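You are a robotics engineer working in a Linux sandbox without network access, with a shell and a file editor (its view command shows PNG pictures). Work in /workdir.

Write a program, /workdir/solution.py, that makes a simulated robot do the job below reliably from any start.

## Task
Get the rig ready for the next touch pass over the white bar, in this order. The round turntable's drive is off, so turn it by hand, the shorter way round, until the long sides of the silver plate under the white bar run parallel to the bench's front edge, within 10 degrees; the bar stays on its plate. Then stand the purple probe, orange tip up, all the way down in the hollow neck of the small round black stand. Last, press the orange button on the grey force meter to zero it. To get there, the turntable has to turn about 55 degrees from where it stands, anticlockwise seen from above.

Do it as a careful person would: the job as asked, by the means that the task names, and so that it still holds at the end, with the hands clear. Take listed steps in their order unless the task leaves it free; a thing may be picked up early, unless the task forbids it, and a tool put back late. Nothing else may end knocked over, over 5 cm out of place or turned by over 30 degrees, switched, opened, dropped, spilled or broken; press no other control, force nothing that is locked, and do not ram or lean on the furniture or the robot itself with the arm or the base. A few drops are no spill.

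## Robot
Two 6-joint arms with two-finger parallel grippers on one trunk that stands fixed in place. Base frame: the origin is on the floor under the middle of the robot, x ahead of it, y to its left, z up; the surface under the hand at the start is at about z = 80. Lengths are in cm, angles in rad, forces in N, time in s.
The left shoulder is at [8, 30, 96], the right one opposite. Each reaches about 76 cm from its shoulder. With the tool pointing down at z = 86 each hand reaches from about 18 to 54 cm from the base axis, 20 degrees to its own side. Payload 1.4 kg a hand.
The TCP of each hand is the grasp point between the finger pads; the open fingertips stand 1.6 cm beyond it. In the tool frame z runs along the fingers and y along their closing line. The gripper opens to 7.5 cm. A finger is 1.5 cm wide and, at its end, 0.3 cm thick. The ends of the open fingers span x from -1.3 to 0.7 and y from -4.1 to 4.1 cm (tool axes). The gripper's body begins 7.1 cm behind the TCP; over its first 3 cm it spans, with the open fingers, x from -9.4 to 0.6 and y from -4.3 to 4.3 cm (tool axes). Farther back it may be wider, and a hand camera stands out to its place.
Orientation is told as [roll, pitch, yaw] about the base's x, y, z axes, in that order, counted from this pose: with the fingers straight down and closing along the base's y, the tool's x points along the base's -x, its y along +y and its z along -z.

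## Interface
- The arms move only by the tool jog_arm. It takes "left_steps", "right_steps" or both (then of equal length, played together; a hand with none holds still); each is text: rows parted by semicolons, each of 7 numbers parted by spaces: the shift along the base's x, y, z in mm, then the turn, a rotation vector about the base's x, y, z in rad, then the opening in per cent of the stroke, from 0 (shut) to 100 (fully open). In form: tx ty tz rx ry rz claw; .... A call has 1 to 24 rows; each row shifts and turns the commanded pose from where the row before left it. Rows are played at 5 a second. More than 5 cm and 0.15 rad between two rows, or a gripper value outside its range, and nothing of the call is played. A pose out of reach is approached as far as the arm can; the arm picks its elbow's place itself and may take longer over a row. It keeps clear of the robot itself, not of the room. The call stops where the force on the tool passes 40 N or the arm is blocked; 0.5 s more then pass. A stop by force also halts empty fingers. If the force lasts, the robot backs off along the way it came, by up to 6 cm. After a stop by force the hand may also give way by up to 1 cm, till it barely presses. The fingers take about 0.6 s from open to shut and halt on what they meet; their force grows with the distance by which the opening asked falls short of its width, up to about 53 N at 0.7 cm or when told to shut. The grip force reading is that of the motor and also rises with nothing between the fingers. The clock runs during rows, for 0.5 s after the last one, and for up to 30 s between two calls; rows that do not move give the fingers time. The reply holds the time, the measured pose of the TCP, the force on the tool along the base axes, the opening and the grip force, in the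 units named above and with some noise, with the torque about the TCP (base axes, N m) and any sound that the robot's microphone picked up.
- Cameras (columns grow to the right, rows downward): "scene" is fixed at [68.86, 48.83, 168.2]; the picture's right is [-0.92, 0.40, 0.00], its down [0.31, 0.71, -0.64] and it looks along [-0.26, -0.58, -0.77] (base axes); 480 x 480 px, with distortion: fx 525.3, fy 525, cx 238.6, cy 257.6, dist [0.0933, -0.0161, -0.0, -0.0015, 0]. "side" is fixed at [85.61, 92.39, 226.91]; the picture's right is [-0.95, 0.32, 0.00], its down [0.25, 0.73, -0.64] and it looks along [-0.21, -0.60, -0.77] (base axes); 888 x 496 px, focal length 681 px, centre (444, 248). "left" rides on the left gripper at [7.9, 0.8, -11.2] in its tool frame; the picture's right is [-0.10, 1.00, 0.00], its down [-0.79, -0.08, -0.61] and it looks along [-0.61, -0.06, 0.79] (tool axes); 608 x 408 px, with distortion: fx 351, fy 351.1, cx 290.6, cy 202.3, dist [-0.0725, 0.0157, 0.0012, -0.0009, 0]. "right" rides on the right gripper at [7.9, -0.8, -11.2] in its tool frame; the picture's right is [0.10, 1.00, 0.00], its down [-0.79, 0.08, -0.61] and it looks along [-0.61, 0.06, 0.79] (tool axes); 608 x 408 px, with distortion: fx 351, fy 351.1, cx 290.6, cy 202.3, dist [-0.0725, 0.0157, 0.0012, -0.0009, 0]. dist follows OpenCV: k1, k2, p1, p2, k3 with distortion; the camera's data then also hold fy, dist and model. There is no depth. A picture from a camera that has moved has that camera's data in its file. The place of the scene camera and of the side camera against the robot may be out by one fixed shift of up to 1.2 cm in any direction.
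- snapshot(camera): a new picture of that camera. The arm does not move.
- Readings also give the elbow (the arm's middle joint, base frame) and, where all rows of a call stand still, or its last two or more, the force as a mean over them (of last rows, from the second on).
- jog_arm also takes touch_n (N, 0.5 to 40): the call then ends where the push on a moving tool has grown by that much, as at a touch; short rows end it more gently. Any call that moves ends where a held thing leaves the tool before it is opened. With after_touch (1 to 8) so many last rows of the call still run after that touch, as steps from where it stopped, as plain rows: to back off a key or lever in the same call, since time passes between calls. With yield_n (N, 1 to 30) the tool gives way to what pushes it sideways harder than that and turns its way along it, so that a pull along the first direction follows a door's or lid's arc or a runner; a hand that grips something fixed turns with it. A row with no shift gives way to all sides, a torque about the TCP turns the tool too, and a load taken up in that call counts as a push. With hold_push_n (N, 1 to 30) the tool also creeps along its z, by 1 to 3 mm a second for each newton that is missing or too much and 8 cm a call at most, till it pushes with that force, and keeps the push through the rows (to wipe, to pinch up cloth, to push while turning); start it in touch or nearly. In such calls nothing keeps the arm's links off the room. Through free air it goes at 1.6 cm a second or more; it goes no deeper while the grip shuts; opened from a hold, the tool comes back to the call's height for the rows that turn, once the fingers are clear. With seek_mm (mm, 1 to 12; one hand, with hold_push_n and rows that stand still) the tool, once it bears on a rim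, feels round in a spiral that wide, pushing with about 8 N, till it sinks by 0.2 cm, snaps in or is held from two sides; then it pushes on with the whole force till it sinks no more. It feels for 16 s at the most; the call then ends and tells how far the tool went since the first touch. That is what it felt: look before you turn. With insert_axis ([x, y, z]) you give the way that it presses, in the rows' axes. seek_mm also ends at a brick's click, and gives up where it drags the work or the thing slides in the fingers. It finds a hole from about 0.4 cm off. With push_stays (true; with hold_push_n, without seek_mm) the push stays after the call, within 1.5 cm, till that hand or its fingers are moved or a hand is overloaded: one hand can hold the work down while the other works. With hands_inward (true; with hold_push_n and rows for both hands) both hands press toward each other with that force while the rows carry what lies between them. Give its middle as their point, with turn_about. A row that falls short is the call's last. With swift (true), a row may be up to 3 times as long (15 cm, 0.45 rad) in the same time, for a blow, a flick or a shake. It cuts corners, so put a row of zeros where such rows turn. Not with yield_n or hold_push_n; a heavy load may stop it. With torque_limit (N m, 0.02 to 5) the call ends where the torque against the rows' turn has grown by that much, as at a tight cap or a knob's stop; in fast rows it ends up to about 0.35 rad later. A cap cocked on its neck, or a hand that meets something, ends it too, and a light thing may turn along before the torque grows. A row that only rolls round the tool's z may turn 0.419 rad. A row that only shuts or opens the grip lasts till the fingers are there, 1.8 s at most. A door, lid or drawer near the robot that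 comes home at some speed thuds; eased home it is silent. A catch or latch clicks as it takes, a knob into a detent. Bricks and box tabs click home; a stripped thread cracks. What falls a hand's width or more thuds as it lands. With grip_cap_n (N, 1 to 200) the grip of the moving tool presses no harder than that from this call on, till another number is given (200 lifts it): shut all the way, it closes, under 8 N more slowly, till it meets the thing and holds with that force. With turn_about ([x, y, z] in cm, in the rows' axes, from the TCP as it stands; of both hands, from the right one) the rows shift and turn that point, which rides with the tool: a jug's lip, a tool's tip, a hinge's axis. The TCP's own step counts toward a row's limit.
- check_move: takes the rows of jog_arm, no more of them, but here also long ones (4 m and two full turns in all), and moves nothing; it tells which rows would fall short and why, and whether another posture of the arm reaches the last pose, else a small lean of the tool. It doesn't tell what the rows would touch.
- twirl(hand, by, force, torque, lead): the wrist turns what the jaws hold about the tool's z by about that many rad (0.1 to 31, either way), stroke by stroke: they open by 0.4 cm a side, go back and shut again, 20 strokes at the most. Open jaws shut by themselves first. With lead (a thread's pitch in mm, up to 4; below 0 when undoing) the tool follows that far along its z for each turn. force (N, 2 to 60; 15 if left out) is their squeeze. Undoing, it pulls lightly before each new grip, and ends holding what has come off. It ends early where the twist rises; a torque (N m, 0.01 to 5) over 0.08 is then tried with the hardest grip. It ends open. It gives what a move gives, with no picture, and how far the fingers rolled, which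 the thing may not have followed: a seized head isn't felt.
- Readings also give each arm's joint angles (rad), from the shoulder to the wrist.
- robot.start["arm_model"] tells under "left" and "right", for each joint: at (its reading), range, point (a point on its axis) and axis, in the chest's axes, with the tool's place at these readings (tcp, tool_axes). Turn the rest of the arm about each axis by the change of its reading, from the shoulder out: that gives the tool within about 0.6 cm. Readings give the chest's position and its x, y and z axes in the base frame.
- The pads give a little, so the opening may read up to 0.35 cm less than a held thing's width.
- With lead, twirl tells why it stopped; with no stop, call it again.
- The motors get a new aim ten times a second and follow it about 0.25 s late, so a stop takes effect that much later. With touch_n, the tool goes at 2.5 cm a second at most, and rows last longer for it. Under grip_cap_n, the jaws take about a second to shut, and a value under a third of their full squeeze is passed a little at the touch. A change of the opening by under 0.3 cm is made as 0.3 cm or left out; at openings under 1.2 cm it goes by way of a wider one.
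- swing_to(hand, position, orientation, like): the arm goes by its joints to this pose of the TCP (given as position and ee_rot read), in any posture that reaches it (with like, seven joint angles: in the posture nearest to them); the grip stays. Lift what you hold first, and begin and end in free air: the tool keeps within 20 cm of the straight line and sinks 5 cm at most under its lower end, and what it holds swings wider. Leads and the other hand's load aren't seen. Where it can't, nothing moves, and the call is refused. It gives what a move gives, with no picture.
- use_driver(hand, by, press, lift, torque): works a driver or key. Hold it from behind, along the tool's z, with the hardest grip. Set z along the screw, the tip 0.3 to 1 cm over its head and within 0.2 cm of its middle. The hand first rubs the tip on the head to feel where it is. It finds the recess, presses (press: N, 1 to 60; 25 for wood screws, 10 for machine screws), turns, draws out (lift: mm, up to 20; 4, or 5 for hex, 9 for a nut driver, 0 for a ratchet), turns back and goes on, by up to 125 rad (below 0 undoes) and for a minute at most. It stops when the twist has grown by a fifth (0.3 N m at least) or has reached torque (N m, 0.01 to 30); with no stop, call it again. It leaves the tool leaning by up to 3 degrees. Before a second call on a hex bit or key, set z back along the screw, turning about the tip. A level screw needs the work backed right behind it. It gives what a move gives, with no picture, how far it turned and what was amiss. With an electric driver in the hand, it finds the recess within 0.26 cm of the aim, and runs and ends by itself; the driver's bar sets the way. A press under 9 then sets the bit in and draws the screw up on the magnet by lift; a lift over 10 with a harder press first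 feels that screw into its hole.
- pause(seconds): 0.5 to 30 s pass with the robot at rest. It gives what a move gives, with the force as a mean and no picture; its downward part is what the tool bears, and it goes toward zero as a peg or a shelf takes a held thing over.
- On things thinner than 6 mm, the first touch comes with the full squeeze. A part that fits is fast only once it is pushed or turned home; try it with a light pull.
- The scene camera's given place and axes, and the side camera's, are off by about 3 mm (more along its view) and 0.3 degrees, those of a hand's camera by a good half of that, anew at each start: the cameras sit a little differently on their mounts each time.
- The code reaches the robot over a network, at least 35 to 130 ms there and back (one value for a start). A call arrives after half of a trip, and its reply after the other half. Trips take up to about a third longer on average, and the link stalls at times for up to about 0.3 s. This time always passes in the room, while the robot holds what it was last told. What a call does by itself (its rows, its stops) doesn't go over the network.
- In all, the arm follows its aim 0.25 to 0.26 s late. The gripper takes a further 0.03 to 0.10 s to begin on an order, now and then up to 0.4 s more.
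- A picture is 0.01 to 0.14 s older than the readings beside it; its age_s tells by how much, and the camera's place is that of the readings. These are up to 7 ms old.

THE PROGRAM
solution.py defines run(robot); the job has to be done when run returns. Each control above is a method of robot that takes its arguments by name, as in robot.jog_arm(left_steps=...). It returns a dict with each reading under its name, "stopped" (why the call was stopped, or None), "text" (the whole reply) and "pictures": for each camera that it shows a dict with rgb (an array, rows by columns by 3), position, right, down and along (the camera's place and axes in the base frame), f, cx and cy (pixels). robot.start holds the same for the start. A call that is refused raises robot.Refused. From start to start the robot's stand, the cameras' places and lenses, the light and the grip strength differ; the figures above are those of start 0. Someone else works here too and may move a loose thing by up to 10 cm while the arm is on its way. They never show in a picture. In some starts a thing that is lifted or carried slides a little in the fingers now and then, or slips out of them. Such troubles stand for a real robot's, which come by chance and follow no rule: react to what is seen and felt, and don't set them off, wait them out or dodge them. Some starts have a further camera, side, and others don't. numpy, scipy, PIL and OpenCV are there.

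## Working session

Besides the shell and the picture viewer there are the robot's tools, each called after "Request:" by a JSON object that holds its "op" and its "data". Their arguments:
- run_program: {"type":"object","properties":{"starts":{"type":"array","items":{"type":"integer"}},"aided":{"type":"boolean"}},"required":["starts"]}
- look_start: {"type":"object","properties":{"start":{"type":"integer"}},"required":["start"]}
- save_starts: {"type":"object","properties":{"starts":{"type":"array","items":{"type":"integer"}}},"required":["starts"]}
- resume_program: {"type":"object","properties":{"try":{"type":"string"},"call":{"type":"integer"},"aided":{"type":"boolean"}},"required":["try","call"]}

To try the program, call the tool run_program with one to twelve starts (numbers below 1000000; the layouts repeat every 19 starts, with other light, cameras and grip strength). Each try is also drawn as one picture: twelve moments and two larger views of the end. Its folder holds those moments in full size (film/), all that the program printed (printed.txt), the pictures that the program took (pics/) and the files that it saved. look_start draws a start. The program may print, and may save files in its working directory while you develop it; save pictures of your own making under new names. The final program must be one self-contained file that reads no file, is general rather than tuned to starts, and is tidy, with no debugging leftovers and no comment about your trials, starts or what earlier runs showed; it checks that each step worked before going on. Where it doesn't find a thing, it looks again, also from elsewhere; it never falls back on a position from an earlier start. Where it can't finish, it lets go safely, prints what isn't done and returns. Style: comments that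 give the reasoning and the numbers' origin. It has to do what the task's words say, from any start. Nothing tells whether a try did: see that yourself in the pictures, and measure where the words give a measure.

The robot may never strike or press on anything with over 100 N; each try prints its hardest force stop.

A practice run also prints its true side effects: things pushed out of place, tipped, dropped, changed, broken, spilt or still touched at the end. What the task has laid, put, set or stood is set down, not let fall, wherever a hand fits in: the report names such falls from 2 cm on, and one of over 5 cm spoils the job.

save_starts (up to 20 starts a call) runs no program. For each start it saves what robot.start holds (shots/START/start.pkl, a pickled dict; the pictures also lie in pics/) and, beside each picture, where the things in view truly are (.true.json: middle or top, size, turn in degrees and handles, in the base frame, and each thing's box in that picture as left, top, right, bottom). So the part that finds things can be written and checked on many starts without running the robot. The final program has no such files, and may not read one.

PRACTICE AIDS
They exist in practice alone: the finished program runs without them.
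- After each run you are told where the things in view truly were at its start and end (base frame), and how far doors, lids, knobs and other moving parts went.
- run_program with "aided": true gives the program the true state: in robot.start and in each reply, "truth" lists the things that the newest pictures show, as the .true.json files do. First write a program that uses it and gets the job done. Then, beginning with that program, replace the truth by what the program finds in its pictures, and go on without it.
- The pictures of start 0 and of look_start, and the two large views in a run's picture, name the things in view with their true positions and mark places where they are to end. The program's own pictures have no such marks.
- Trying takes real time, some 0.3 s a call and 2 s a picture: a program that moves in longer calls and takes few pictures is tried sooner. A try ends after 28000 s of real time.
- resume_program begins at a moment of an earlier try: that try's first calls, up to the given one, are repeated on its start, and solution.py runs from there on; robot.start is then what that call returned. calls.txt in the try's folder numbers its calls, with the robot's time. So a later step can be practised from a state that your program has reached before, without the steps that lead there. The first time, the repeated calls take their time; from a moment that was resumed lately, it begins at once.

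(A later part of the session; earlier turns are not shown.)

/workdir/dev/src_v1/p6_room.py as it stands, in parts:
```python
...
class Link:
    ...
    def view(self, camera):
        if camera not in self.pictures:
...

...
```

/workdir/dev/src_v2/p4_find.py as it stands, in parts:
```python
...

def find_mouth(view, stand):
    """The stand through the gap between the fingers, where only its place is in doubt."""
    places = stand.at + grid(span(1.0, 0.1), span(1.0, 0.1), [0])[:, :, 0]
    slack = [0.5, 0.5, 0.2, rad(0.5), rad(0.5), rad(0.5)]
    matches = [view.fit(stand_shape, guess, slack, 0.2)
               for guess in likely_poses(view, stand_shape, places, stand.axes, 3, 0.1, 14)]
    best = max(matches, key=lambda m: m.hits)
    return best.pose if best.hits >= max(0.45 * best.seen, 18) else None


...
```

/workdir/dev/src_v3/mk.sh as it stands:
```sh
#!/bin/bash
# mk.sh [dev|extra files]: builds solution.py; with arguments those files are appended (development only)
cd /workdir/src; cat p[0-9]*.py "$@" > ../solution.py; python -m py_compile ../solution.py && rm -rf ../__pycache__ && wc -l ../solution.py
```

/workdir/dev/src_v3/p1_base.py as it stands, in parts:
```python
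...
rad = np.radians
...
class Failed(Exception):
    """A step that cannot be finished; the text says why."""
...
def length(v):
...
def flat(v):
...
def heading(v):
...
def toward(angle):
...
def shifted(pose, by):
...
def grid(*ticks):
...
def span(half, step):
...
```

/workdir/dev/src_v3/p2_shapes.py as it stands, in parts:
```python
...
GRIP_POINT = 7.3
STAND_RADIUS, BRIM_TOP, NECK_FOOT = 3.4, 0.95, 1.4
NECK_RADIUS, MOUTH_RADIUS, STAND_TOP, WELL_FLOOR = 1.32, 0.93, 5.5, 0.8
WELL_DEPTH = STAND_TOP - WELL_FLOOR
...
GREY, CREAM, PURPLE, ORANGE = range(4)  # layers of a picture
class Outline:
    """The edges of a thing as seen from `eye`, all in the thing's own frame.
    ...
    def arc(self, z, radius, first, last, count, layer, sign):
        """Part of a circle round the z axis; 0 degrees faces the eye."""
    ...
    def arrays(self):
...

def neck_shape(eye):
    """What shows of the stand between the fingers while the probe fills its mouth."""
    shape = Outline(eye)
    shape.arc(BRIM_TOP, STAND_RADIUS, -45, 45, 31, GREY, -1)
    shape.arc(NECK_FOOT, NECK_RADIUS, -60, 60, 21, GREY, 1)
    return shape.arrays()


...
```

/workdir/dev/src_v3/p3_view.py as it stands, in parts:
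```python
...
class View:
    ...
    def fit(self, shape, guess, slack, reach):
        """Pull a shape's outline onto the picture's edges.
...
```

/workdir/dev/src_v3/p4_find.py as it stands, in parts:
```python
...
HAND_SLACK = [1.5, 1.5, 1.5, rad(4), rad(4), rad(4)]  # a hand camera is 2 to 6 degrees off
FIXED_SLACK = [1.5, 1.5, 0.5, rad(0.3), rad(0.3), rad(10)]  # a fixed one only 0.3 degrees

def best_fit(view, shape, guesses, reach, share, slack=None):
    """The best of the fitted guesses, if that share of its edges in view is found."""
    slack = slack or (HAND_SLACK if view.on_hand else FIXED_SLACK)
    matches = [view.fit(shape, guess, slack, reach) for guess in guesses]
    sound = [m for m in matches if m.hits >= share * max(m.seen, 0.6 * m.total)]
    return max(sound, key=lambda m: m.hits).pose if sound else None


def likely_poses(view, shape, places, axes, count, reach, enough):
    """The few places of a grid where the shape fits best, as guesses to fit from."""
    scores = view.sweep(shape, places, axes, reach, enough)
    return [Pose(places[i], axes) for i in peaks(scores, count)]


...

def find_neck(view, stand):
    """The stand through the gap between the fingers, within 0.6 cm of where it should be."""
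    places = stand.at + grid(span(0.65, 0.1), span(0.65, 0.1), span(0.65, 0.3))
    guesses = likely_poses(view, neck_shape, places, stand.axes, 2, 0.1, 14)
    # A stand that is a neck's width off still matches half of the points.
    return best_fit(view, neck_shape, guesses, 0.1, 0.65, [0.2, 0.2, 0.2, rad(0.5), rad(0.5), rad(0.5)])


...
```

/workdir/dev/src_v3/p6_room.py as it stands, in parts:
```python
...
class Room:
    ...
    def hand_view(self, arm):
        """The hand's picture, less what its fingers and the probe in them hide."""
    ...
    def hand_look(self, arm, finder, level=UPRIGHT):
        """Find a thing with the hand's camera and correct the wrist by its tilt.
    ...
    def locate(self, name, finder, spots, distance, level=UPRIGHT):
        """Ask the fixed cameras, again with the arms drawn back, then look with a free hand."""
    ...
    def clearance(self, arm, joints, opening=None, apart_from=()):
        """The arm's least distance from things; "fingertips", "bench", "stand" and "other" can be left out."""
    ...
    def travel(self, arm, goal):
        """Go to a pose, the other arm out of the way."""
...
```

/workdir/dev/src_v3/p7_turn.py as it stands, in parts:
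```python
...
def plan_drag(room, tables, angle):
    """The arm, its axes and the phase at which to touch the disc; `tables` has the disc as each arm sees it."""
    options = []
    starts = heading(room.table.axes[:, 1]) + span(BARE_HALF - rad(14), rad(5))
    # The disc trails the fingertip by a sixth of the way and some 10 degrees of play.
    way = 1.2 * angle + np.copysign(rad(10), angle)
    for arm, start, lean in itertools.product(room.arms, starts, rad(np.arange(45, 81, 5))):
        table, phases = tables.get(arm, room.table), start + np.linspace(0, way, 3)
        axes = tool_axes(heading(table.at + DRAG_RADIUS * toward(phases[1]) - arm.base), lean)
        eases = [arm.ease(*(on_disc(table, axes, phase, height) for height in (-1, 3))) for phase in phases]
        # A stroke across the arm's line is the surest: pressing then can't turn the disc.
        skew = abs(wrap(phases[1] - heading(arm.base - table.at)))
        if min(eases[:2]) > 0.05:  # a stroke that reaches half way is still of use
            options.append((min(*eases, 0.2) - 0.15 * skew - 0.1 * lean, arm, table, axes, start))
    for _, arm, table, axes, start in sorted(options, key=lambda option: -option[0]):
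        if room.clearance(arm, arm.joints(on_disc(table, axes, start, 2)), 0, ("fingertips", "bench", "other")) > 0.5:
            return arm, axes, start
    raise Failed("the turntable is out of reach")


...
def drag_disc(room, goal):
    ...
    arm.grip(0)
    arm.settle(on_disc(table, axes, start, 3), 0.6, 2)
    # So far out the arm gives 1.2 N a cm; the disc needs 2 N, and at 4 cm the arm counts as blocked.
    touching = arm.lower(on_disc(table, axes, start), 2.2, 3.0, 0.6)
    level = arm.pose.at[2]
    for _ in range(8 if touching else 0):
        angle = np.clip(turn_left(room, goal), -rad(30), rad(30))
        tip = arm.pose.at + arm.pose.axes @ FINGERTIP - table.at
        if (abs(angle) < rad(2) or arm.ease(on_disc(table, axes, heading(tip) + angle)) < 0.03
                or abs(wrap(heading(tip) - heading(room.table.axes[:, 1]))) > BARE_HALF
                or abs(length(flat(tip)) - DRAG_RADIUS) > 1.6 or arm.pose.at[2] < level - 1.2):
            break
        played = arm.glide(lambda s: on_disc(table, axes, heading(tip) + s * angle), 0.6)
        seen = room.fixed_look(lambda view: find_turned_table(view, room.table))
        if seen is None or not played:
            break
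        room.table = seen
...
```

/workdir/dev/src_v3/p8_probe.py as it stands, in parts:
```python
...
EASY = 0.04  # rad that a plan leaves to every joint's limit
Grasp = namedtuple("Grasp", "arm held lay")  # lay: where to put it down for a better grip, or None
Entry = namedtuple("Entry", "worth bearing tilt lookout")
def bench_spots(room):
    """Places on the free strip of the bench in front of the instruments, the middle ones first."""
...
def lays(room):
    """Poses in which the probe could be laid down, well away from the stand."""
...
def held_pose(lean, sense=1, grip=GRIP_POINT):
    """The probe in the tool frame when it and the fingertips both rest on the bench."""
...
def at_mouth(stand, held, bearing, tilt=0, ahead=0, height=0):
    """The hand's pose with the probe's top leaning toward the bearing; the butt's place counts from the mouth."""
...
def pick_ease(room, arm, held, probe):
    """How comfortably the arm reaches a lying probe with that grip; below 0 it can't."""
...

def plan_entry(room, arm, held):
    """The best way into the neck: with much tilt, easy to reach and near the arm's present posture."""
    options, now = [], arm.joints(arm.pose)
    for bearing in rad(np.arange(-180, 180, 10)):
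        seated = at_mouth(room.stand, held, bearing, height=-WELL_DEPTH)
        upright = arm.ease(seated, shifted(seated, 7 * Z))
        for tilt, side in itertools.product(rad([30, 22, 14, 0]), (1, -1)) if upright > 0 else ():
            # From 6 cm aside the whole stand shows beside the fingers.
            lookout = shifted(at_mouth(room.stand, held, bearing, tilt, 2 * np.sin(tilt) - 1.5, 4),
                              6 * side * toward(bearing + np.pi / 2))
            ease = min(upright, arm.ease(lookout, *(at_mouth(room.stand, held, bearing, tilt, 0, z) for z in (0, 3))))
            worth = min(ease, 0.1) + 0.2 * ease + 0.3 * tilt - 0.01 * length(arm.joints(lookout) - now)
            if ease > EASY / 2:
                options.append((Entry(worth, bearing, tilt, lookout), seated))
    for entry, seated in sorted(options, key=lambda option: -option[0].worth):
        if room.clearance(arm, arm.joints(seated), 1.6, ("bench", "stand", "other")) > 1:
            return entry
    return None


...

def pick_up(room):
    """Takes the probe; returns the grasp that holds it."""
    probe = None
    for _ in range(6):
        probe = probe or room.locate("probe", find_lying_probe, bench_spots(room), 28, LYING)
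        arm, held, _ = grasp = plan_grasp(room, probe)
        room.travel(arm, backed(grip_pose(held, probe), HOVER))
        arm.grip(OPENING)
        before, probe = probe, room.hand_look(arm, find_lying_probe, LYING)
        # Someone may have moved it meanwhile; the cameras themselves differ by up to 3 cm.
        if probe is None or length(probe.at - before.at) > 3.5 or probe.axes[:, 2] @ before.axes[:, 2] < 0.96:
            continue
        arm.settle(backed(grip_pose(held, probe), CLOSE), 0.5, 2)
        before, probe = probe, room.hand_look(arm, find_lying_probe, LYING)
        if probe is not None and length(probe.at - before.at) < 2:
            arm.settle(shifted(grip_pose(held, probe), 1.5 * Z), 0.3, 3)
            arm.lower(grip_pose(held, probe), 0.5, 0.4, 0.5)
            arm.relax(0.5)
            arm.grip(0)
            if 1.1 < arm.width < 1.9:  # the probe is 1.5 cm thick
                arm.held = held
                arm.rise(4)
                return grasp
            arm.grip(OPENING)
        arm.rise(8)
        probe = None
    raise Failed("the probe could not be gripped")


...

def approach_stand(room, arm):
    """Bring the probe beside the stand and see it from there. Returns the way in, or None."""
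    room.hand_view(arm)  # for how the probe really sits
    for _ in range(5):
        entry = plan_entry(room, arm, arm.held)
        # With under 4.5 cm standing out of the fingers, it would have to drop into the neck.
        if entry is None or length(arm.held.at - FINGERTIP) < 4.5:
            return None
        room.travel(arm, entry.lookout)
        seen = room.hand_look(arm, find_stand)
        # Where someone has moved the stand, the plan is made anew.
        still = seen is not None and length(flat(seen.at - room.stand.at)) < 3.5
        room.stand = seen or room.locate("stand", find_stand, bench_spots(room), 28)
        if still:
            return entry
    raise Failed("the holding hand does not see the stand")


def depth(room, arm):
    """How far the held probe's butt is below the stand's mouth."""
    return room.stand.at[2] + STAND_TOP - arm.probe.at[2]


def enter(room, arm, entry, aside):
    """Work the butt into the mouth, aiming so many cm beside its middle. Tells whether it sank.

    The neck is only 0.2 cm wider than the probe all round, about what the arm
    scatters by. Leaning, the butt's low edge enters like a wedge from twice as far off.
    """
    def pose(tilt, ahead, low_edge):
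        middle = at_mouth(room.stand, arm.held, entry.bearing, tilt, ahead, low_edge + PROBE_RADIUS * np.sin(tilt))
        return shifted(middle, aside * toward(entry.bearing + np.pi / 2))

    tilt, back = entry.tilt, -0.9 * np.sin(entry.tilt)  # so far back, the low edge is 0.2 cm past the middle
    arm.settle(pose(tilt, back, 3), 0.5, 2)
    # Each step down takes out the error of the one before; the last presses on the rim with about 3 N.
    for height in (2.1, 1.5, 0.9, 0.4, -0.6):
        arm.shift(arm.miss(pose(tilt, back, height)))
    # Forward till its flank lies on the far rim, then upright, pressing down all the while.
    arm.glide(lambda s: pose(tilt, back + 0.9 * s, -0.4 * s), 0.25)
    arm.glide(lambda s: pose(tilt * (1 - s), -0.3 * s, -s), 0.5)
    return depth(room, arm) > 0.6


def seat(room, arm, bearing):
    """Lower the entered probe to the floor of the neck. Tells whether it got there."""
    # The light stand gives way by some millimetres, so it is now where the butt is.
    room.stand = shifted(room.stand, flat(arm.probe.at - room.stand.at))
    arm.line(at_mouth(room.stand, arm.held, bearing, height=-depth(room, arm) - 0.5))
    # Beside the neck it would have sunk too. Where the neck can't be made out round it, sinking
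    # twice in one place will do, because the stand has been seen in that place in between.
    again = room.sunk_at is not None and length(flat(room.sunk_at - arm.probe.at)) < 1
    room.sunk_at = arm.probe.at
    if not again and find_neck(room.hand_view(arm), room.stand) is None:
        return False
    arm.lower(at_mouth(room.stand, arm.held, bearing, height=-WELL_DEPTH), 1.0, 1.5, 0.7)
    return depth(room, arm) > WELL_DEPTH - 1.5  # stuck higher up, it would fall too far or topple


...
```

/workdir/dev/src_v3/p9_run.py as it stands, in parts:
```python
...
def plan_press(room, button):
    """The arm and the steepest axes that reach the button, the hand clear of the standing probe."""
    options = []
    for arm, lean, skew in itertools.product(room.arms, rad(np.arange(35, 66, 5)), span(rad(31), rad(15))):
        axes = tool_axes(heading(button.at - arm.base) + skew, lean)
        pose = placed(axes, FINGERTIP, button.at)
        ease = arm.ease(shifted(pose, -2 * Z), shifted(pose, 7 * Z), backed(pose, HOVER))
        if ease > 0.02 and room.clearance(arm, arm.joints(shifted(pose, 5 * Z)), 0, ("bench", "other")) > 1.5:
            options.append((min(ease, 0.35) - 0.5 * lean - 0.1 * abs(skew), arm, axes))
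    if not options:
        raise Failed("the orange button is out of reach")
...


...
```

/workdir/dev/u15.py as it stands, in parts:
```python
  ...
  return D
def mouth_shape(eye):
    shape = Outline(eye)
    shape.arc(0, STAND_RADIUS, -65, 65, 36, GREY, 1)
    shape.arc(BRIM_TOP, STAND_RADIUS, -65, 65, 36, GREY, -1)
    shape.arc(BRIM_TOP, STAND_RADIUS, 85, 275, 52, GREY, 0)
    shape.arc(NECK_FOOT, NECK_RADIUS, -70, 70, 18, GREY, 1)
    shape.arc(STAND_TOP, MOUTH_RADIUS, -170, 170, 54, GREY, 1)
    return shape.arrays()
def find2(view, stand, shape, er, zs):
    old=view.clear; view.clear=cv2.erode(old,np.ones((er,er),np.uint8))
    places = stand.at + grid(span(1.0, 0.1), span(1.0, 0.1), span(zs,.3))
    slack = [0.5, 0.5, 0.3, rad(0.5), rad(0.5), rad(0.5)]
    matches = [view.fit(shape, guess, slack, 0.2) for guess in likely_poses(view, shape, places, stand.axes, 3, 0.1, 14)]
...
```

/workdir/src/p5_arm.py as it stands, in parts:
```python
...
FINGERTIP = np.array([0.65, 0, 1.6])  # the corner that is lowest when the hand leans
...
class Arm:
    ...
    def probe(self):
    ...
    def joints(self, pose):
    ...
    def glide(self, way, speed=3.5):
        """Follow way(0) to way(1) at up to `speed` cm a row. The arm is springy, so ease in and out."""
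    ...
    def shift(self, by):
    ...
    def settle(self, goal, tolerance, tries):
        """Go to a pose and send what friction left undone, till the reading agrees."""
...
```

```bash
cd /workdir; python - <<'EOF'
def sub(p,a,b):
    s=open(p).read(); assert s.count(a)==1,(p,a,s.count(a)); open(p,'w').write(s.replace(a,b))
def between(p,a,b,new):
    s=open(p).read(); i=s.index(a); j=s.index(b,i); open(p,'w').write(s[:i]+new+s[j:])
p='src/p7_turn.py'
sub(p,"if min(eases[:2]) > 0.05:","if min(eases[:2]) > 0.02:")
sub(p,"min(*eases, 0.2) - 0.15 * skew","min(*eases, 0.15) - 0.15 * skew")
sub(p,"heading(tip) + angle)) < 0.03","heading(tip) + angle)) < 0.01")
sub('src/p9_run.py',"if ease > 0.02 and room","if ease > 0.01 and room")
p='src/p2_shapes.py'
sub(p,'def neck_shape(eye):','''def mouth_shape(eye):
    """The stand from right above. Its flanks are left out: the fingers' edges would pass for them."""
    shape = Outline(eye)
    shape.arc(0, STAND_RADIUS, -65, 65, 36, GREY, 1)
    shape.arc(BRIM_TOP, STAND_RADIUS, -65, 65, 36, GREY, -1)
    shape.arc(BRIM_TOP, STAND_RADIUS, 85, 275, 52, GREY, 0)
    shape.arc(NECK_FOOT, NECK_RADIUS, -70, 70, 18, GREY, 1)
    shape.arc(STAND_TOP, MOUTH_RADIUS, -170, 170, 54, GREY, 1)
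    return shape.arrays()


def neck_shape(eye):''')
p='src/p4_find.py'
between(p,'def best_fit(','def likely_poses','''def best_fit(view, shape, guesses, reach, share, slack=None, in_view=0.6):
    """The best of the fitted guesses, if that share of its edges in view is found.

    Where less than `in_view` of the outline shows, the share is taken of that much.
    """
    slack = slack or (HAND_SLACK if view.on_hand else FIXED_SLACK)
    matches = [view.fit(shape, guess, slack, reach) for guess in guesses]
    sound = [m for m in matches if m.hits >= share * max(m.seen, in_view * m.total)]
    return max(sound, key=lambda m: m.hits).pose if sound else None


''')
sub(p,'def find_neck(view, stand):','''def find_mouth(view, stand):
    """The stand through the gap between the fingers, within 1 cm of where it was seen from aside."""
    view.clear = cv2.erode(view.clear, np.ones((5, 5), np.uint8))  # keep off the fingers' own edges
    places = stand.at + grid(span(1.05, 0.1), span(1.05, 0.1), span(0.35, 0.3))
    guesses = likely_poses(view, mouth_shape, places, stand.axes, 3, 0.1, 14)
    return best_fit(view, mouth_shape, guesses, 0.2, 0.6, [0.5, 0.5, 0.3, rad(0.5), rad(0.5), rad(0.5)], 0.2)


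def find_neck(view, stand):''')
p='src/p8_probe.py'
between(p,'def plan_entry(','def pick_up','''def plan_entry(room, arm, held, aside=7.5):
    """The best way into the neck: with much tilt, easy to reach and near the arm's present posture.

    It starts at a lookout so many cm aside; from 7.5 cm on, the whole stand shows beside the fingers.
    """
    options, now = [], arm.joints(arm.pose)
    for bearing in rad(np.arange(-180, 180, 10)):
        seated = at_mouth(room.stand, held, bearing, height=-WELL_DEPTH)
        upright = arm.ease(seated, shifted(seated, 7 * Z))
        for tilt, side in itertools.product(rad([30, 22, 14, 0]), (1, -1)) if upright > 0 else ():
            lookout = shifted(at_mouth(room.stand, held, bearing, tilt, 3 * np.sin(tilt) - 4.5, 4),
                              aside * side * toward(bearing + np.pi / 2))
            ease = min(upright, arm.ease(lookout, *(at_mouth(room.stand, held, bearing, tilt, 0, z) for z in (0, 3))))
            # Ease comes first up to 0.1 rad, because close to its limits the arm moves by jerks.
            worth = 2 * min(ease, 0.1) + 0.2 * ease + 0.3 * tilt - 0.01 * length(arm.joints(lookout) - now)
            if ease > EASY / 2:
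                options.append((Entry(worth, bearing, tilt, lookout), seated))
    for entry, seated in sorted(options, key=lambda option: -option[0].worth):
        if all(room.clearance(arm, arm.joints(pose), 1.6, ("bench", "stand", "other")) > 1
               for pose in (seated, entry.lookout)):
            return entry
    return None


def plan_grasp(room, probe):
    """A grip that goes straight on to the stand, else one that lays the probe better first."""
    grips = []
    for arm, lean in itertools.product(room.arms, (28, 35, 42)):
        entry = plan_entry(room, arm, held_pose(rad(lean)))
        if entry is not None:
            grips.append((entry.worth - 0.004 * abs(lean - 35), Grasp(arm, held_pose(rad(lean)), None)))
    if not grips:
        raise Failed("the stand is out of reach")

    def direct(pose):
        eases = [pick_ease(room, grasp.arm, grasp.held, pose) for _, grasp in grips]
        return [(worth + min(ease, 0.15), grasp) for (worth, grasp), ease in zip(grips, eases) if ease > EASY]

    options = direct(probe)
    targets = [] if options else [(lay, max(gain for gain, _ in direct(lay))) for lay in lays(room) if direct(lay)]
    for arm, lean, sense, grip in itertools.product(room.arms, (5, 20, 35, 50), (1, -1), (GRIP_POINT, 4.0)):
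        held = held_pose(rad(lean), sense, grip)
        ease = pick_ease(room, arm, held, probe) if targets else 0
        for lay, gain in targets if ease > EASY else ():
            both = min(ease, pick_ease(room, arm, held, lay))
            if both > EASY:
                # Easy now and easy afterward, gripped near the middle and carried a short way.
                worth = min(both, 0.25) + gain + 0.05 * grip - 0.003 * length(lay.at - probe.at)
                options.append((worth, Grasp(arm, held, lay)))
    if not options:
        raise Failed("the probe is out of reach")
    return max(options, key=lambda option: option[0])[1]


''')
between(p,'def approach_stand(','def depth','''def approach_stand(room, arm):
    """Bring the probe beside the stand and see it from there. Returns the way in, or None."""
    room.hand_view(arm)  # for how the probe really sits
    for aside in (7.5, 7.5, 10, 10, 12.5):
        entry = plan_entry(room, arm, arm.held, aside)
        # With under 4.5 cm standing out of the fingers, it would have to drop into the neck.
        if entry is None or length(arm.held.at - FINGERTIP) < 4.5:
            return None
        room.travel(arm, entry.lookout)
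        seen = room.hand_look(arm, find_stand)
        # Where someone has moved the stand, the plan is made anew.
        still = seen is not None and length(flat(seen.at - room.stand.at)) < 3.5
        room.stand = seen or room.locate("stand", find_stand, bench_spots(room), 28)
        if still:
            return entry
    raise Failed("the holding hand does not see the stand")


''')
between(p,'    tilt, back = entry.tilt','def seat','''    tilt, back = entry.tilt, -1.1 * np.sin(entry.tilt)  # so far back, the low edge is 0.15 cm past the middle
    # Just beyond the mouth, the butt leaves most of it in view; that look is twice as exact as the last.
    beyond = pose(tilt, 0.4 + 3.4 * np.sin(tilt), 2.5)
    if arm.ease(beyond) > EASY / 2:
        arm.settle(beyond, 0.3, 3)
        room.stand = find_mouth(room.hand_view(arm), room.stand) or room.stand
    arm.settle(pose(tilt, back, 2.5), 0.4, 3)
    # Each step down takes out the error of the one before; the last presses on the rim with about 3 N.
    for height in (2.0, 1.4, 0.9, 0.4, -0.6):
        miss = arm.miss(pose(tilt, back, height))
        if height < 1 and length(flat(miss)) > 0.8:  # it would come down beside the neck and push it
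            return False
        arm.shift(miss)
    # Forward till its flank lies on the far rim, then upright, pressing down all the while.
    arm.glide(lambda s: pose(tilt, back + s, -0.4 * s), 0.25)
    arm.glide(lambda s: pose(tilt * (1 - s), -0.3 * s, -s), 0.5)
    return depth(room, arm) > 0.6


''')
EOF
src/mk.sh harness.py; cd dev; python u10.py | cut -c1-110 | head -10
```

```text
1506 ../solution.py
[0, 0] (0, 0) left lean 80 start 120 [0.37 0.2  0.23 0.24 0.26 4.13]
[0, 0] (-8, 0) right lean 80 start 165 [0.38 0.21 0.23 0.23 0.26 3.11]
[0, 0] (-8, -8) left lean 80 start 130 [ 0.21  0.04  0.06 -0.14 -0.05  4.18]
[0, 0] (8, 8) right lean 70 start 165 [0.34 0.2  0.25 0.24 0.29 2.89]
[0, 0] (-11, -11) the turntable is out of reach
[0, 5] (0, 0) left lean 75 start 125 [0.4  0.24 0.28 0.26 0.3  4.11]
[0, 5] (-8, 0) left lean 80 start 125 [0.28 0.11 0.13 0.13 0.16 4.12]
[0, 5] (-8, -8) left lean 80 start 125 [0.28 0.11 0.13 0.13 0.16 4.12]
[0, 5] (8, 8) left lean 65 start 125 [0.34 0.22 0.27 0.22 0.28 4.02]
[0, 5] (-11, -11) left lean 80 start 130 [0.22 0.05 0.07 0.02 0.04 4.18]
```

Request:
{"op": "run_program", "data": {"starts": [10,16,14,17], "aided": true}}

```text
start 10: the program ran to its end; ended at 140 s after 102 calls; force stops 0; side effects: none; picture: runs/028_start10/film.png
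truly, at the start (base frame, cm): turntable middle [80.2, 4.7, 90.9], turned to 35.0 degrees (shut 0.0, open 90.0); touch probe middle [43.6, 15.0, 80.8], turned -90.0 degrees; probe stand well top [50.0, -5.0, 80.8], turned -90.0 degrees; tare button middle [67.5, -26.3, 85.2], slid to -0.0 (shut 0.0, open 0.4); rubber tip middle [37.1, 15.0, 80.8], turned -90.0 degrees; log button middle [63.7, -28.5, 85.2], slid to -0.0 (shut 0.0, open 0.4); plus jog button middle [64.2, 32.3, 85.6], slid to -0.0 (shut 0.0, open 0.4); minus jog button middle [64.2, 36.3, 85.6], slid to -0.0 (shut 0.0, open 0.4); sweep button middle [64.2, 40.7, 85.6], slid to -0.0 (shut 0.0, open 0.4); unit dial middle [66.3, -35.3, 85.7], turned to -40.0 degrees (shut -40.0, open 40.0); clear button middle [67.5, -30.7, 85.2], slid to -0.0 (shut 0.0, open 0.4); meter switch middle [66.3, -21.7, 85.7], turned to 60.0 degrees (shut 0.0, open 60.0); probe stand middle [50.0, -5.0, 82.7], turned -90.0 degrees; home button middle [64.2, 44.7, 85.6], slid to -0.0 (shut 0.0, open 0.4); stop knob middle [69.3, 29.9, 87.9], slid to 0.0 (shut 0.0, open 0.8); 20 g test weight middle [64.0, -46.3, 81.9], turned -90.0 degrees
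truly, at the end (base frame, cm): turntable middle [80.4, 5.0, 90.9], turned to 89.8 degrees (shut 0.0, open 90.0); touch probe middle [50.6, -4.8, 87.2], turned 110.0 degrees; probe stand well top [50.5, -4.9, 80.8], turned -90.0 degrees; tare button middle [67.5, -26.3, 85.2], slid to -0.0 (shut 0.0, open 0.4); home button middle [64.2, 44.7, 85.6], slid to -0.0 (shut 0.0, open 0.4); sweep button middle [64.2, 40.7, 85.6], slid to -0.0 (shut 0.0, open 0.4); go button middle [64.2, 48.7, 85.6], slid to -0.0 (shut 0.0, open 0.4); minus jog button middle [64.2, 36.3, 85.6], slid to -0.0 (shut 0.0, open 0.4); 20 g test weight middle [64.0, -46.3, 81.9], turned -90.0 degrees; 50 g test weight middle [64.0, -49.1, 82.2], turned -90.0 degrees; plus jog button middle [64.2, 32.3, 85.6], slid to -0.0 (shut 0.0, open 0.4); unit dial middle [66.3, -35.3, 85.7], turned to -40.0 degrees (shut -40.0, open 40.0); log button middle [63.7, -28.5, 85.2], slid to -0.0 (shut 0.0, open 0.4); 100 g test weight middle [64.0, -52.5, 82.6], turned -90.0 degrees; weight block middle [64.0, -51.9, 80.8], turned -90.0 degrees; 200 g test weight middle [64.0, -56.5, 83.1], turned -90.0 degrees
truly, parts that move: turntable turns from 0 (shut) to 90 (open) degrees: 35 at the start, 33.7 to 89.8 on the way, 89.8 at the end; tare button slides from 0 (shut) to 4 (open) mm: -0 at the start, -0 to 4 on the way, -0 at the end; log button slides from 0 (shut) to 4 (open) mm: -0 at the start, -0 to -0 on the way, -0 at the end; plus jog button slides from 0 (shut) to 4 (open) mm: -0 at the start, -0 to -0 on the way, -0 at the end; minus jog button slides from 0 (shut) to 4 (open) mm: -0 at the start, -0 to -0 on the way, -0 at the end; sweep button slides from 0 (shut) to 4 (open) mm: -0 at the start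, -0 to -0 on the way, -0 at the end; unit dial turns from -40 (shut) to 40 (open) degrees: -40 at the start, -40 to -40 on the way, -40 at the end; clear button slides from 0 (shut) to 4 (open) mm: -0 at the start, -0 to -0 on the way, -0 at the end
Done: plate parallel to the front edge, probe in its stand, meter zeroed.

start 16: the program ran to its end; ended at 189 s after 125 calls; force stops 0; side effects: none; picture: runs/028_start16/film.png
truly, at the start (base frame, cm): turntable middle [75.2, 4.7, 90.9], turned to 35.0 degrees (shut 0.0, open 90.0); touch probe middle [38.6, 15.0, 80.8], turned -90.0 degrees; probe stand well top [45.0, -5.0, 80.8], turned -90.0 degrees; tare button middle [62.5, -26.3, 85.2], slid to -0.0 (shut 0.0, open 0.4); rubber tip middle [32.1, 15.0, 80.8], turned -90.0 degrees; log button middle [58.7, -28.5, 85.2], slid to -0.0 (shut 0.0, open 0.4); plus jog button middle [59.2, 32.3, 85.6], slid to -0.0 (shut 0.0, open 0.4); minus jog button middle [59.2, 36.3, 85.6], slid to -0.0 (shut 0.0, open 0.4); unit dial middle [61.3, -35.3, 85.7], turned to -40.0 degrees (shut -40.0, open 40.0); sweep button middle [59.2, 40.7, 85.6], slid to -0.0 (shut 0.0, open 0.4); clear button middle [62.5, -30.7, 85.2], slid to -0.0 (shut 0.0, open 0.4); meter switch middle [61.3, -21.7, 85.7], turned to 60.0 degrees (shut 0.0, open 60.0); home button middle [59.2, 44.7, 85.6], slid to -0.0 (shut 0.0, open 0.4); stop knob middle [64.3, 29.9, 87.9], slid to 0.0 (shut 0.0, open 0.8); 20 g test weight middle [59.0, -46.3, 81.9], turned -90.0 degrees; probe stand middle [45.0, -5.0, 82.7], turned -90.0 degrees
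truly, at the end (base frame, cm): turntable middle [75.4, 5.0, 90.9], turned to 91.3 degrees (shut 0.0, open 90.0); touch probe middle [45.7, -5.0, 87.2], turned 101.0 degrees; probe stand well top [45.5, -5.0, 80.8], turned -90.0 degrees; tare button middle [62.5, -26.3, 85.2], slid to -0.0 (shut 0.0, open 0.4); home button middle [59.2, 44.7, 85.6], slid to -0.0 (shut 0.0, open 0.4); sweep button middle [59.2, 40.7, 85.6], slid to -0.0 (shut 0.0, open 0.4); go button middle [59.2, 48.7, 85.6], slid to -0.0 (shut 0.0, open 0.4); minus jog button middle [59.2, 36.3, 85.6], slid to -0.0 (shut 0.0, open 0.4); 20 g test weight middle [59.0, -46.3, 81.9], turned -90.0 degrees; 50 g test weight middle [59.0, -49.1, 82.2], turned -90.0 degrees; unit dial middle [61.3, -35.3, 85.7], turned to -40.0 degrees (shut -40.0, open 40.0); plus jog button middle [59.2, 32.3, 85.6], slid to -0.0 (shut 0.0, open 0.4); log button middle [58.7, -28.5, 85.2], slid to -0.0 (shut 0.0, open 0.4); 100 g test weight middle [59.0, -52.5, 82.6], turned -90.0 degrees; weight block middle [59.0, -51.9, 80.8], turned -90.0 degrees; 200 g test weight middle [59.0, -56.5, 83.1], turned -90.0 degrees
truly, parts that move: turntable turns from 0 (shut) to 90 (open) degrees: 35 at the start, 31.6 to 91.3 on the way, 91.3 at the end; tare button slides from 0 (shut) to 4 (open) mm: -0 at the start, -0 to 4 on the way, -0 at the end; log button slides from 0 (shut) to 4 (open) mm: -0 at the start, -0 to -0 on the way, -0 at the end; plus jog button slides from 0 (shut) to 4 (open) mm: -0 at the start, -0 to -0 on the way, -0 at the end; minus jog button slides from 0 (shut) to 4 (open) mm: -0 at the start, -0 to -0 on the way, -0 at the end; unit dial turns from -40 (shut) to 40 (open) degrees: -40 at the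 start, -40 to -40 on the way, -40 at the end; sweep button slides from 0 (shut) to 4 (open) mm: -0 at the start, -0 to -0 on the way, -0 at the end; clear button slides from 0 (shut) to 4 (open) mm: -0 at the start, -0 to -0 on the way, -0 at the end
Done: plate parallel to the front edge, probe in its stand, meter zeroed.

start 14: the program ran to its end; ended at 138 s after 101 calls; force stops 0; side effects: none; picture: runs/028_start14/film.png
truly, at the start (base frame, cm): turntable middle [75.2, 4.7, 90.9], turned to 35.0 degrees (shut 0.0, open 90.0); touch probe middle [38.6, 15.0, 80.8], turned -90.0 degrees; probe stand well top [45.0, -5.0, 80.8], turned -90.0 degrees; tare button middle [62.5, -26.3, 85.2], slid to -0.0 (shut 0.0, open 0.4); log button middle [58.7, -28.5, 85.2], slid to -0.0 (shut 0.0, open 0.4); rubber tip middle [32.1, 15.0, 80.8], turned -90.0 degrees; plus jog button middle [59.2, 32.3, 85.6], slid to -0.0 (shut 0.0, open 0.4); minus jog button middle [59.2, 36.3, 85.6], slid to -0.0 (shut 0.0, open 0.4); unit dial middle [61.3, -35.3, 85.7], turned to -40.0 degrees (shut -40.0, open 40.0); sweep button middle [59.2, 40.7, 85.6], slid to -0.0 (shut 0.0, open 0.4); clear button middle [62.5, -30.7, 85.2], slid to -0.0 (shut 0.0, open 0.4); meter switch middle [61.3, -21.7, 85.7], turned to 60.0 degrees (shut 0.0, open 60.0); home button middle [59.2, 44.7, 85.6], slid to -0.0 (shut 0.0, open 0.4); stop knob middle [64.3, 29.9, 87.9], slid to 0.0 (shut 0.0, open 0.8); 20 g test weight middle [59.0, -46.3, 81.9], turned -90.0 degrees; probe stand middle [45.0, -5.0, 82.7], turned -90.0 degrees
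truly, at the end (base frame, cm): turntable middle [75.4, 5.0, 90.9], turned to 91.3 degrees (shut 0.0, open 90.0); touch probe middle [45.2, -4.9, 87.2], turned -165.0 degrees; probe stand well top [45.0, -5.0, 80.8], turned -90.0 degrees; tare button middle [62.5, -26.3, 85.2], slid to -0.0 (shut 0.0, open 0.4); home button middle [59.2, 44.7, 85.6], slid to -0.0 (shut 0.0, open 0.4); sweep button middle [59.2, 40.7, 85.6], slid to -0.0 (shut 0.0, open 0.4); go button middle [59.2, 48.7, 85.6], slid to -0.0 (shut 0.0, open 0.4); minus jog button middle [59.2, 36.3, 85.6], slid to -0.0 (shut 0.0, open 0.4); 20 g test weight middle [59.0, -46.3, 81.9], turned -90.0 degrees; 50 g test weight middle [59.0, -49.1, 82.2], turned -90.0 degrees; plus jog button middle [59.2, 32.3, 85.6], slid to -0.0 (shut 0.0, open 0.4); unit dial middle [61.3, -35.3, 85.7], turned to -40.0 degrees (shut -40.0, open 40.0); 100 g test weight middle [59.0, -52.5, 82.6], turned -90.0 degrees; log button middle [58.7, -28.5, 85.2], slid to -0.0 (shut 0.0, open 0.4); weight block middle [59.0, -51.9, 80.8], turned -90.0 degrees; 200 g test weight middle [59.0, -56.5, 83.1], turned -90.0 degrees
truly, parts that move: turntable turns from 0 (shut) to 90 (open) degrees: 35 at the start, 31.5 to 91.3 on the way, 91.3 at the end; tare button slides from 0 (shut) to 4 (open) mm: -0 at the start, -0 to 4 on the way, -0 at the end; log button slides from 0 (shut) to 4 (open) mm: -0 at the start, -0 to -0 on the way, -0 at the end; plus jog button slides from 0 (shut) to 4 (open) mm: -0 at the start, -0 to -0 on the way, -0 at the end; minus jog button slides from 0 (shut) to 4 (open) mm: -0 at the start, -0 to -0 on the way, -0 at the end; unit dial turns from -40 (shut) to 40 (open) degrees: -40 at the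 start, -40 to -40 on the way, -40 at the end; sweep button slides from 0 (shut) to 4 (open) mm: -0 at the start, -0 to -0 on the way, -0 at the end; clear button slides from 0 (shut) to 4 (open) mm: -0 at the start, -0 to -0 on the way, -0 at the end
Done: plate parallel to the front edge, probe in its stand, meter zeroed.

start 17: the program ran to its end; ended at 181 s after 137 calls; force stops 0; side effects: none; picture: runs/028_start17/film.png
truly, at the start (base frame, cm): turntable middle [75.2, 4.7, 90.9], turned to 35.0 degrees (shut 0.0, open 90.0); touch probe middle [38.6, 15.0, 80.8], turned -90.0 degrees; probe stand well top [45.0, -5.0, 80.8], turned -90.0 degrees; tare button middle [62.5, -26.3, 85.2], slid to -0.0 (shut 0.0, open 0.4); rubber tip middle [32.1, 15.0, 80.8], turned -90.0 degrees; log button middle [58.7, -28.5, 85.2], slid to -0.0 (shut 0.0, open 0.4); plus jog button middle [59.2, 32.3, 85.6], slid to -0.0 (shut 0.0, open 0.4); minus jog button middle [59.2, 36.3, 85.6], slid to -0.0 (shut 0.0, open 0.4); unit dial middle [61.3, -35.3, 85.7], turned to -40.0 degrees (shut -40.0, open 40.0); sweep button middle [59.2, 40.7, 85.6], slid to -0.0 (shut 0.0, open 0.4); clear button middle [62.5, -30.7, 85.2], slid to -0.0 (shut 0.0, open 0.4); meter switch middle [61.3, -21.7, 85.7], turned to 60.0 degrees (shut 0.0, open 60.0); stop knob middle [64.3, 29.9, 87.9], slid to 0.0 (shut 0.0, open 0.8); home button middle [59.2, 44.7, 85.6], slid to -0.0 (shut 0.0, open 0.4); 20 g test weight middle [59.0, -46.3, 81.9], turned -90.0 degrees; probe stand middle [45.0, -5.0, 82.7], turned -90.0 degrees
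truly, at the end (base frame, cm): turntable middle [75.4, 5.0, 90.9], turned to 90.5 degrees (shut 0.0, open 90.0); touch probe middle [45.6, -5.1, 87.2], turned -172.0 degrees; probe stand well top [45.5, -4.9, 80.8], turned -90.0 degrees; tare button middle [62.5, -26.3, 85.2], slid to -0.0 (shut 0.0, open 0.4); home button middle [59.2, 44.7, 85.6], slid to -0.0 (shut 0.0, open 0.4); sweep button middle [59.2, 40.7, 85.6], slid to -0.0 (shut 0.0, open 0.4); go button middle [59.2, 48.7, 85.6], slid to -0.0 (shut 0.0, open 0.4); minus jog button middle [59.2, 36.3, 85.6], slid to -0.0 (shut 0.0, open 0.4); 20 g test weight middle [59.0, -46.3, 81.9], turned -90.0 degrees; 50 g test weight middle [59.0, -49.1, 82.2], turned -90.0 degrees; plus jog button middle [59.2, 32.3, 85.6], slid to -0.0 (shut 0.0, open 0.4); unit dial middle [61.3, -35.3, 85.7], turned to -40.0 degrees (shut -40.0, open 40.0); 100 g test weight middle [59.0, -52.5, 82.6], turned -90.0 degrees; log button middle [58.7, -28.5, 85.2], slid to -0.0 (shut 0.0, open 0.4); weight block middle [59.0, -51.9, 80.8], turned -90.0 degrees; 200 g test weight middle [59.0, -56.5, 83.1], turned -90.0 degrees
truly, parts that move: turntable turns from 0 (shut) to 90 (open) degrees: 35 at the start, 32.5 to 90.5 on the way, 90.5 at the end; tare button slides from 0 (shut) to 4 (open) mm: -0 at the start, -0 to 4 on the way, -0 at the end; log button slides from 0 (shut) to 4 (open) mm: -0 at the start, -0 to -0 on the way, -0 at the end; plus jog button slides from 0 (shut) to 4 (open) mm: -0 at the start, -0 to -0 on the way, -0 at the end; minus jog button slides from 0 (shut) to 4 (open) mm: -0 at the start, -0 to -0 on the way, -0 at the end; unit dial turns from -40 (shut) to 40 (open) degrees: -40 at the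 start, -40 to -40 on the way, -40 at the end; sweep button slides from 0 (shut) to 4 (open) mm: -0 at the start, -0 to -0 on the way, -0 at the end; clear button slides from 0 (shut) to 4 (open) mm: -0 at the start, -0 to -0 on the way, -0 at the end
Done: plate parallel to the front edge, probe in its stand, meter zeroed.
```

```bash
cd /workdir; python dev/u18.py 028; for s in 10 16 14 17; do echo == $s; grep -hE "find_mouth|find_neck|find_stand .*(left|right)|STOP|seated" runs/028_start$s/log.txt | cut -c1-150 | head -14; done
```

```text
028_start10 l tilt 14 est-true [0.36 0.07 0.1 ] last hover [ 1.03 -0.14  2.78] end [ 1.03 -0.14  2.78]
028_start10 l tilt 14 est-true [-0.17 -0.19  0.32] last hover [-0.14  0.16  0.38] end [ 0.03  0.1  -2.3 ]
028_start14 r tilt 29 est-true [ 0.22 -0.19  0.38] last hover [1.81 0.26 2.6 ] end [1.81 0.26 2.6 ]
028_start14 r tilt 30 est-true [-0.13 -0.02  0.69] last hover [-0.38  0.07  0.23] end [ 0.18 -0.13 -2.2 ]
028_start16 l tilt 30 est-true [0.13 0.11 0.02] last hover [ 2.04 -0.09  2.78] end [ 2.04 -0.09  2.78]
028_start16 l tilt 31 est-true [-0.43 -0.08 -0.12] last hover [-0.22  0.1   0.72] end [ 1.58 -0.02  0.  ]
028_start16 l tilt 30 est-true [-0.09 -0.08 -0.15] last hover [2.24 0.16 3.1 ] end [2.24 0.16 3.1 ]
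028_start16 l tilt 32 est-true [-0.22 -0.18  0.02] last hover [-0.25  0.1   1.16] end [ 0.19 -0.06 -1.2 ]
028_start17 l tilt 30 est-true [0.48 0.18 0.13] last hover [ 1.81 -0.17  2.83] end [ 1.81 -0.17  2.83]
028_start17 l tilt 30 est-true [-0.44 -0.14 -0.06] last hover [-0.22  0.2   0.96] end [ 1.42 -0.48  0.11]
028_start17 l tilt 30 est-true [ 0.19 -0.03 -0.05] last hover [1.89 0.09 3.1 ] end [1.89 0.09 3.1 ]
028_start17 l tilt 31 est-true [-0.08 -0.18  0.42] last hover [-0.55  0.01  0.15] end [ 0.16 -0.16 -1.29]
== 10
    find_stand 051_left: [50.5  -5.08 80.83] z[-0.03  0.01  1.  ] x0.0 [145/216 144/216] 2.3s
    find_mouth 055_left: [50.29 -4.53 80.21] z[0.01 0.   1.  ] x-0.5 [35/36 34/34] 0.1s
    find_neck 066_left: [50.73 -4.7  79.85] z[0.01 0.   1.  ] x-0.5 [29/31] 0.0s
    find_seated_probe 079_left: [50.81 -4.75 81.05] z[ 0.01 -0.    1.  ] x-0.5 [37/40] stand [50.61 -4.86 80.57] 151/207 0.3s
== 16
    find_stand 057_left: [45.54 -5.24 81.13] z[-0.03  0.01  1.  ] x0.0 [167/216 167/216] 2.4s
    find_mouth 060_left: [45.37 -4.68 80.97] z[-0. -0.  1.] x-0.4 [38/38 15/22] 0.2s
    find_stand 074_left: [45.34 -4.57 80.77] z[-0.  0.  1.] x0.0 [147/187 147/187] 2.5s
    find_mouth 077_left: None [20/51 18/33] 0.1s
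    find_neck 088_left: [45.41 -4.87 80.32] z[0. 0. 1.] x-0.1 [29/29 29/29] 0.1s
    find_seated_probe 101_left: [45.65 -5.09 81.91] z[-0.02 -0.01  1.  ] x-0.1 [50/52] stand [45.51 -5.09 81.01] 161/208 0.2s
== 14
    find_stand 052_right: [44.76 -7.18 78.89] z[0.05 0.06 1.  ] x-0.1 [130/160 129/160] 2.2s
    find_stand 052_right: [45.11 -5.4  80.07] z[0. 0. 1.] x-0.0 [129/160 129/160] 2.5s
    find_mouth 055_right: [45.27 -5.22 79.81] z[-0.  0.  1.] x0.0 [28/32 28/31] 0.2s
    find_neck 066_right: [45.29 -5.03 79.39] z[-0.    0.01  1.  ] x0.0 [25/28 1/28] 0.1s
    find_seated_probe 078_right: [45.26 -5.17 81.11] z[0.02 0.   1.  ] x0.0 [41/52] stand [45.13 -5.16 80.22] 162/216 0.2s
== 17
 46 t65 l pick_up.rise         n4  d[0.   0.   3.98] -> [36.82 14.68 84.83] w0.0 butt [44.1 16.1 80.8] tilt 90 dir -179 st [45.0, -5.0] STOP stopped i
    find_stand 068_left: [44.9  -5.57 80.43] z[-0.    0.02  1.  ] x0.0 [179/216 179/216] 1.9s
    find_mouth 072_left: [45.42 -4.98 80.53] z[-0.  0.  1.] x-0.2 [42/42 17/49] 0.2s
    find_stand 085_left: [45.23 -5.11 80.38] z[-0.  0.  1.] x0.0 [173/216 173/216] 2.7s
    find_mouth 088_left: [45.27 -4.96 80.06] z[-0.  0.  1.] x-0.1 [39/46 13/25] 0.2s
    find_neck 099_left: [45.73 -4.91 79.74] z[0. 0. 1.] x-0.1 [29/30 3/33] 0.1s
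    find_seated_probe 111_left: [45.47 -5.3  81.47] z[-0.   -0.02  1.  ] x-0.1 [52/52] stand [45.57 -5.09 80.52] 164/216 0.3s
```

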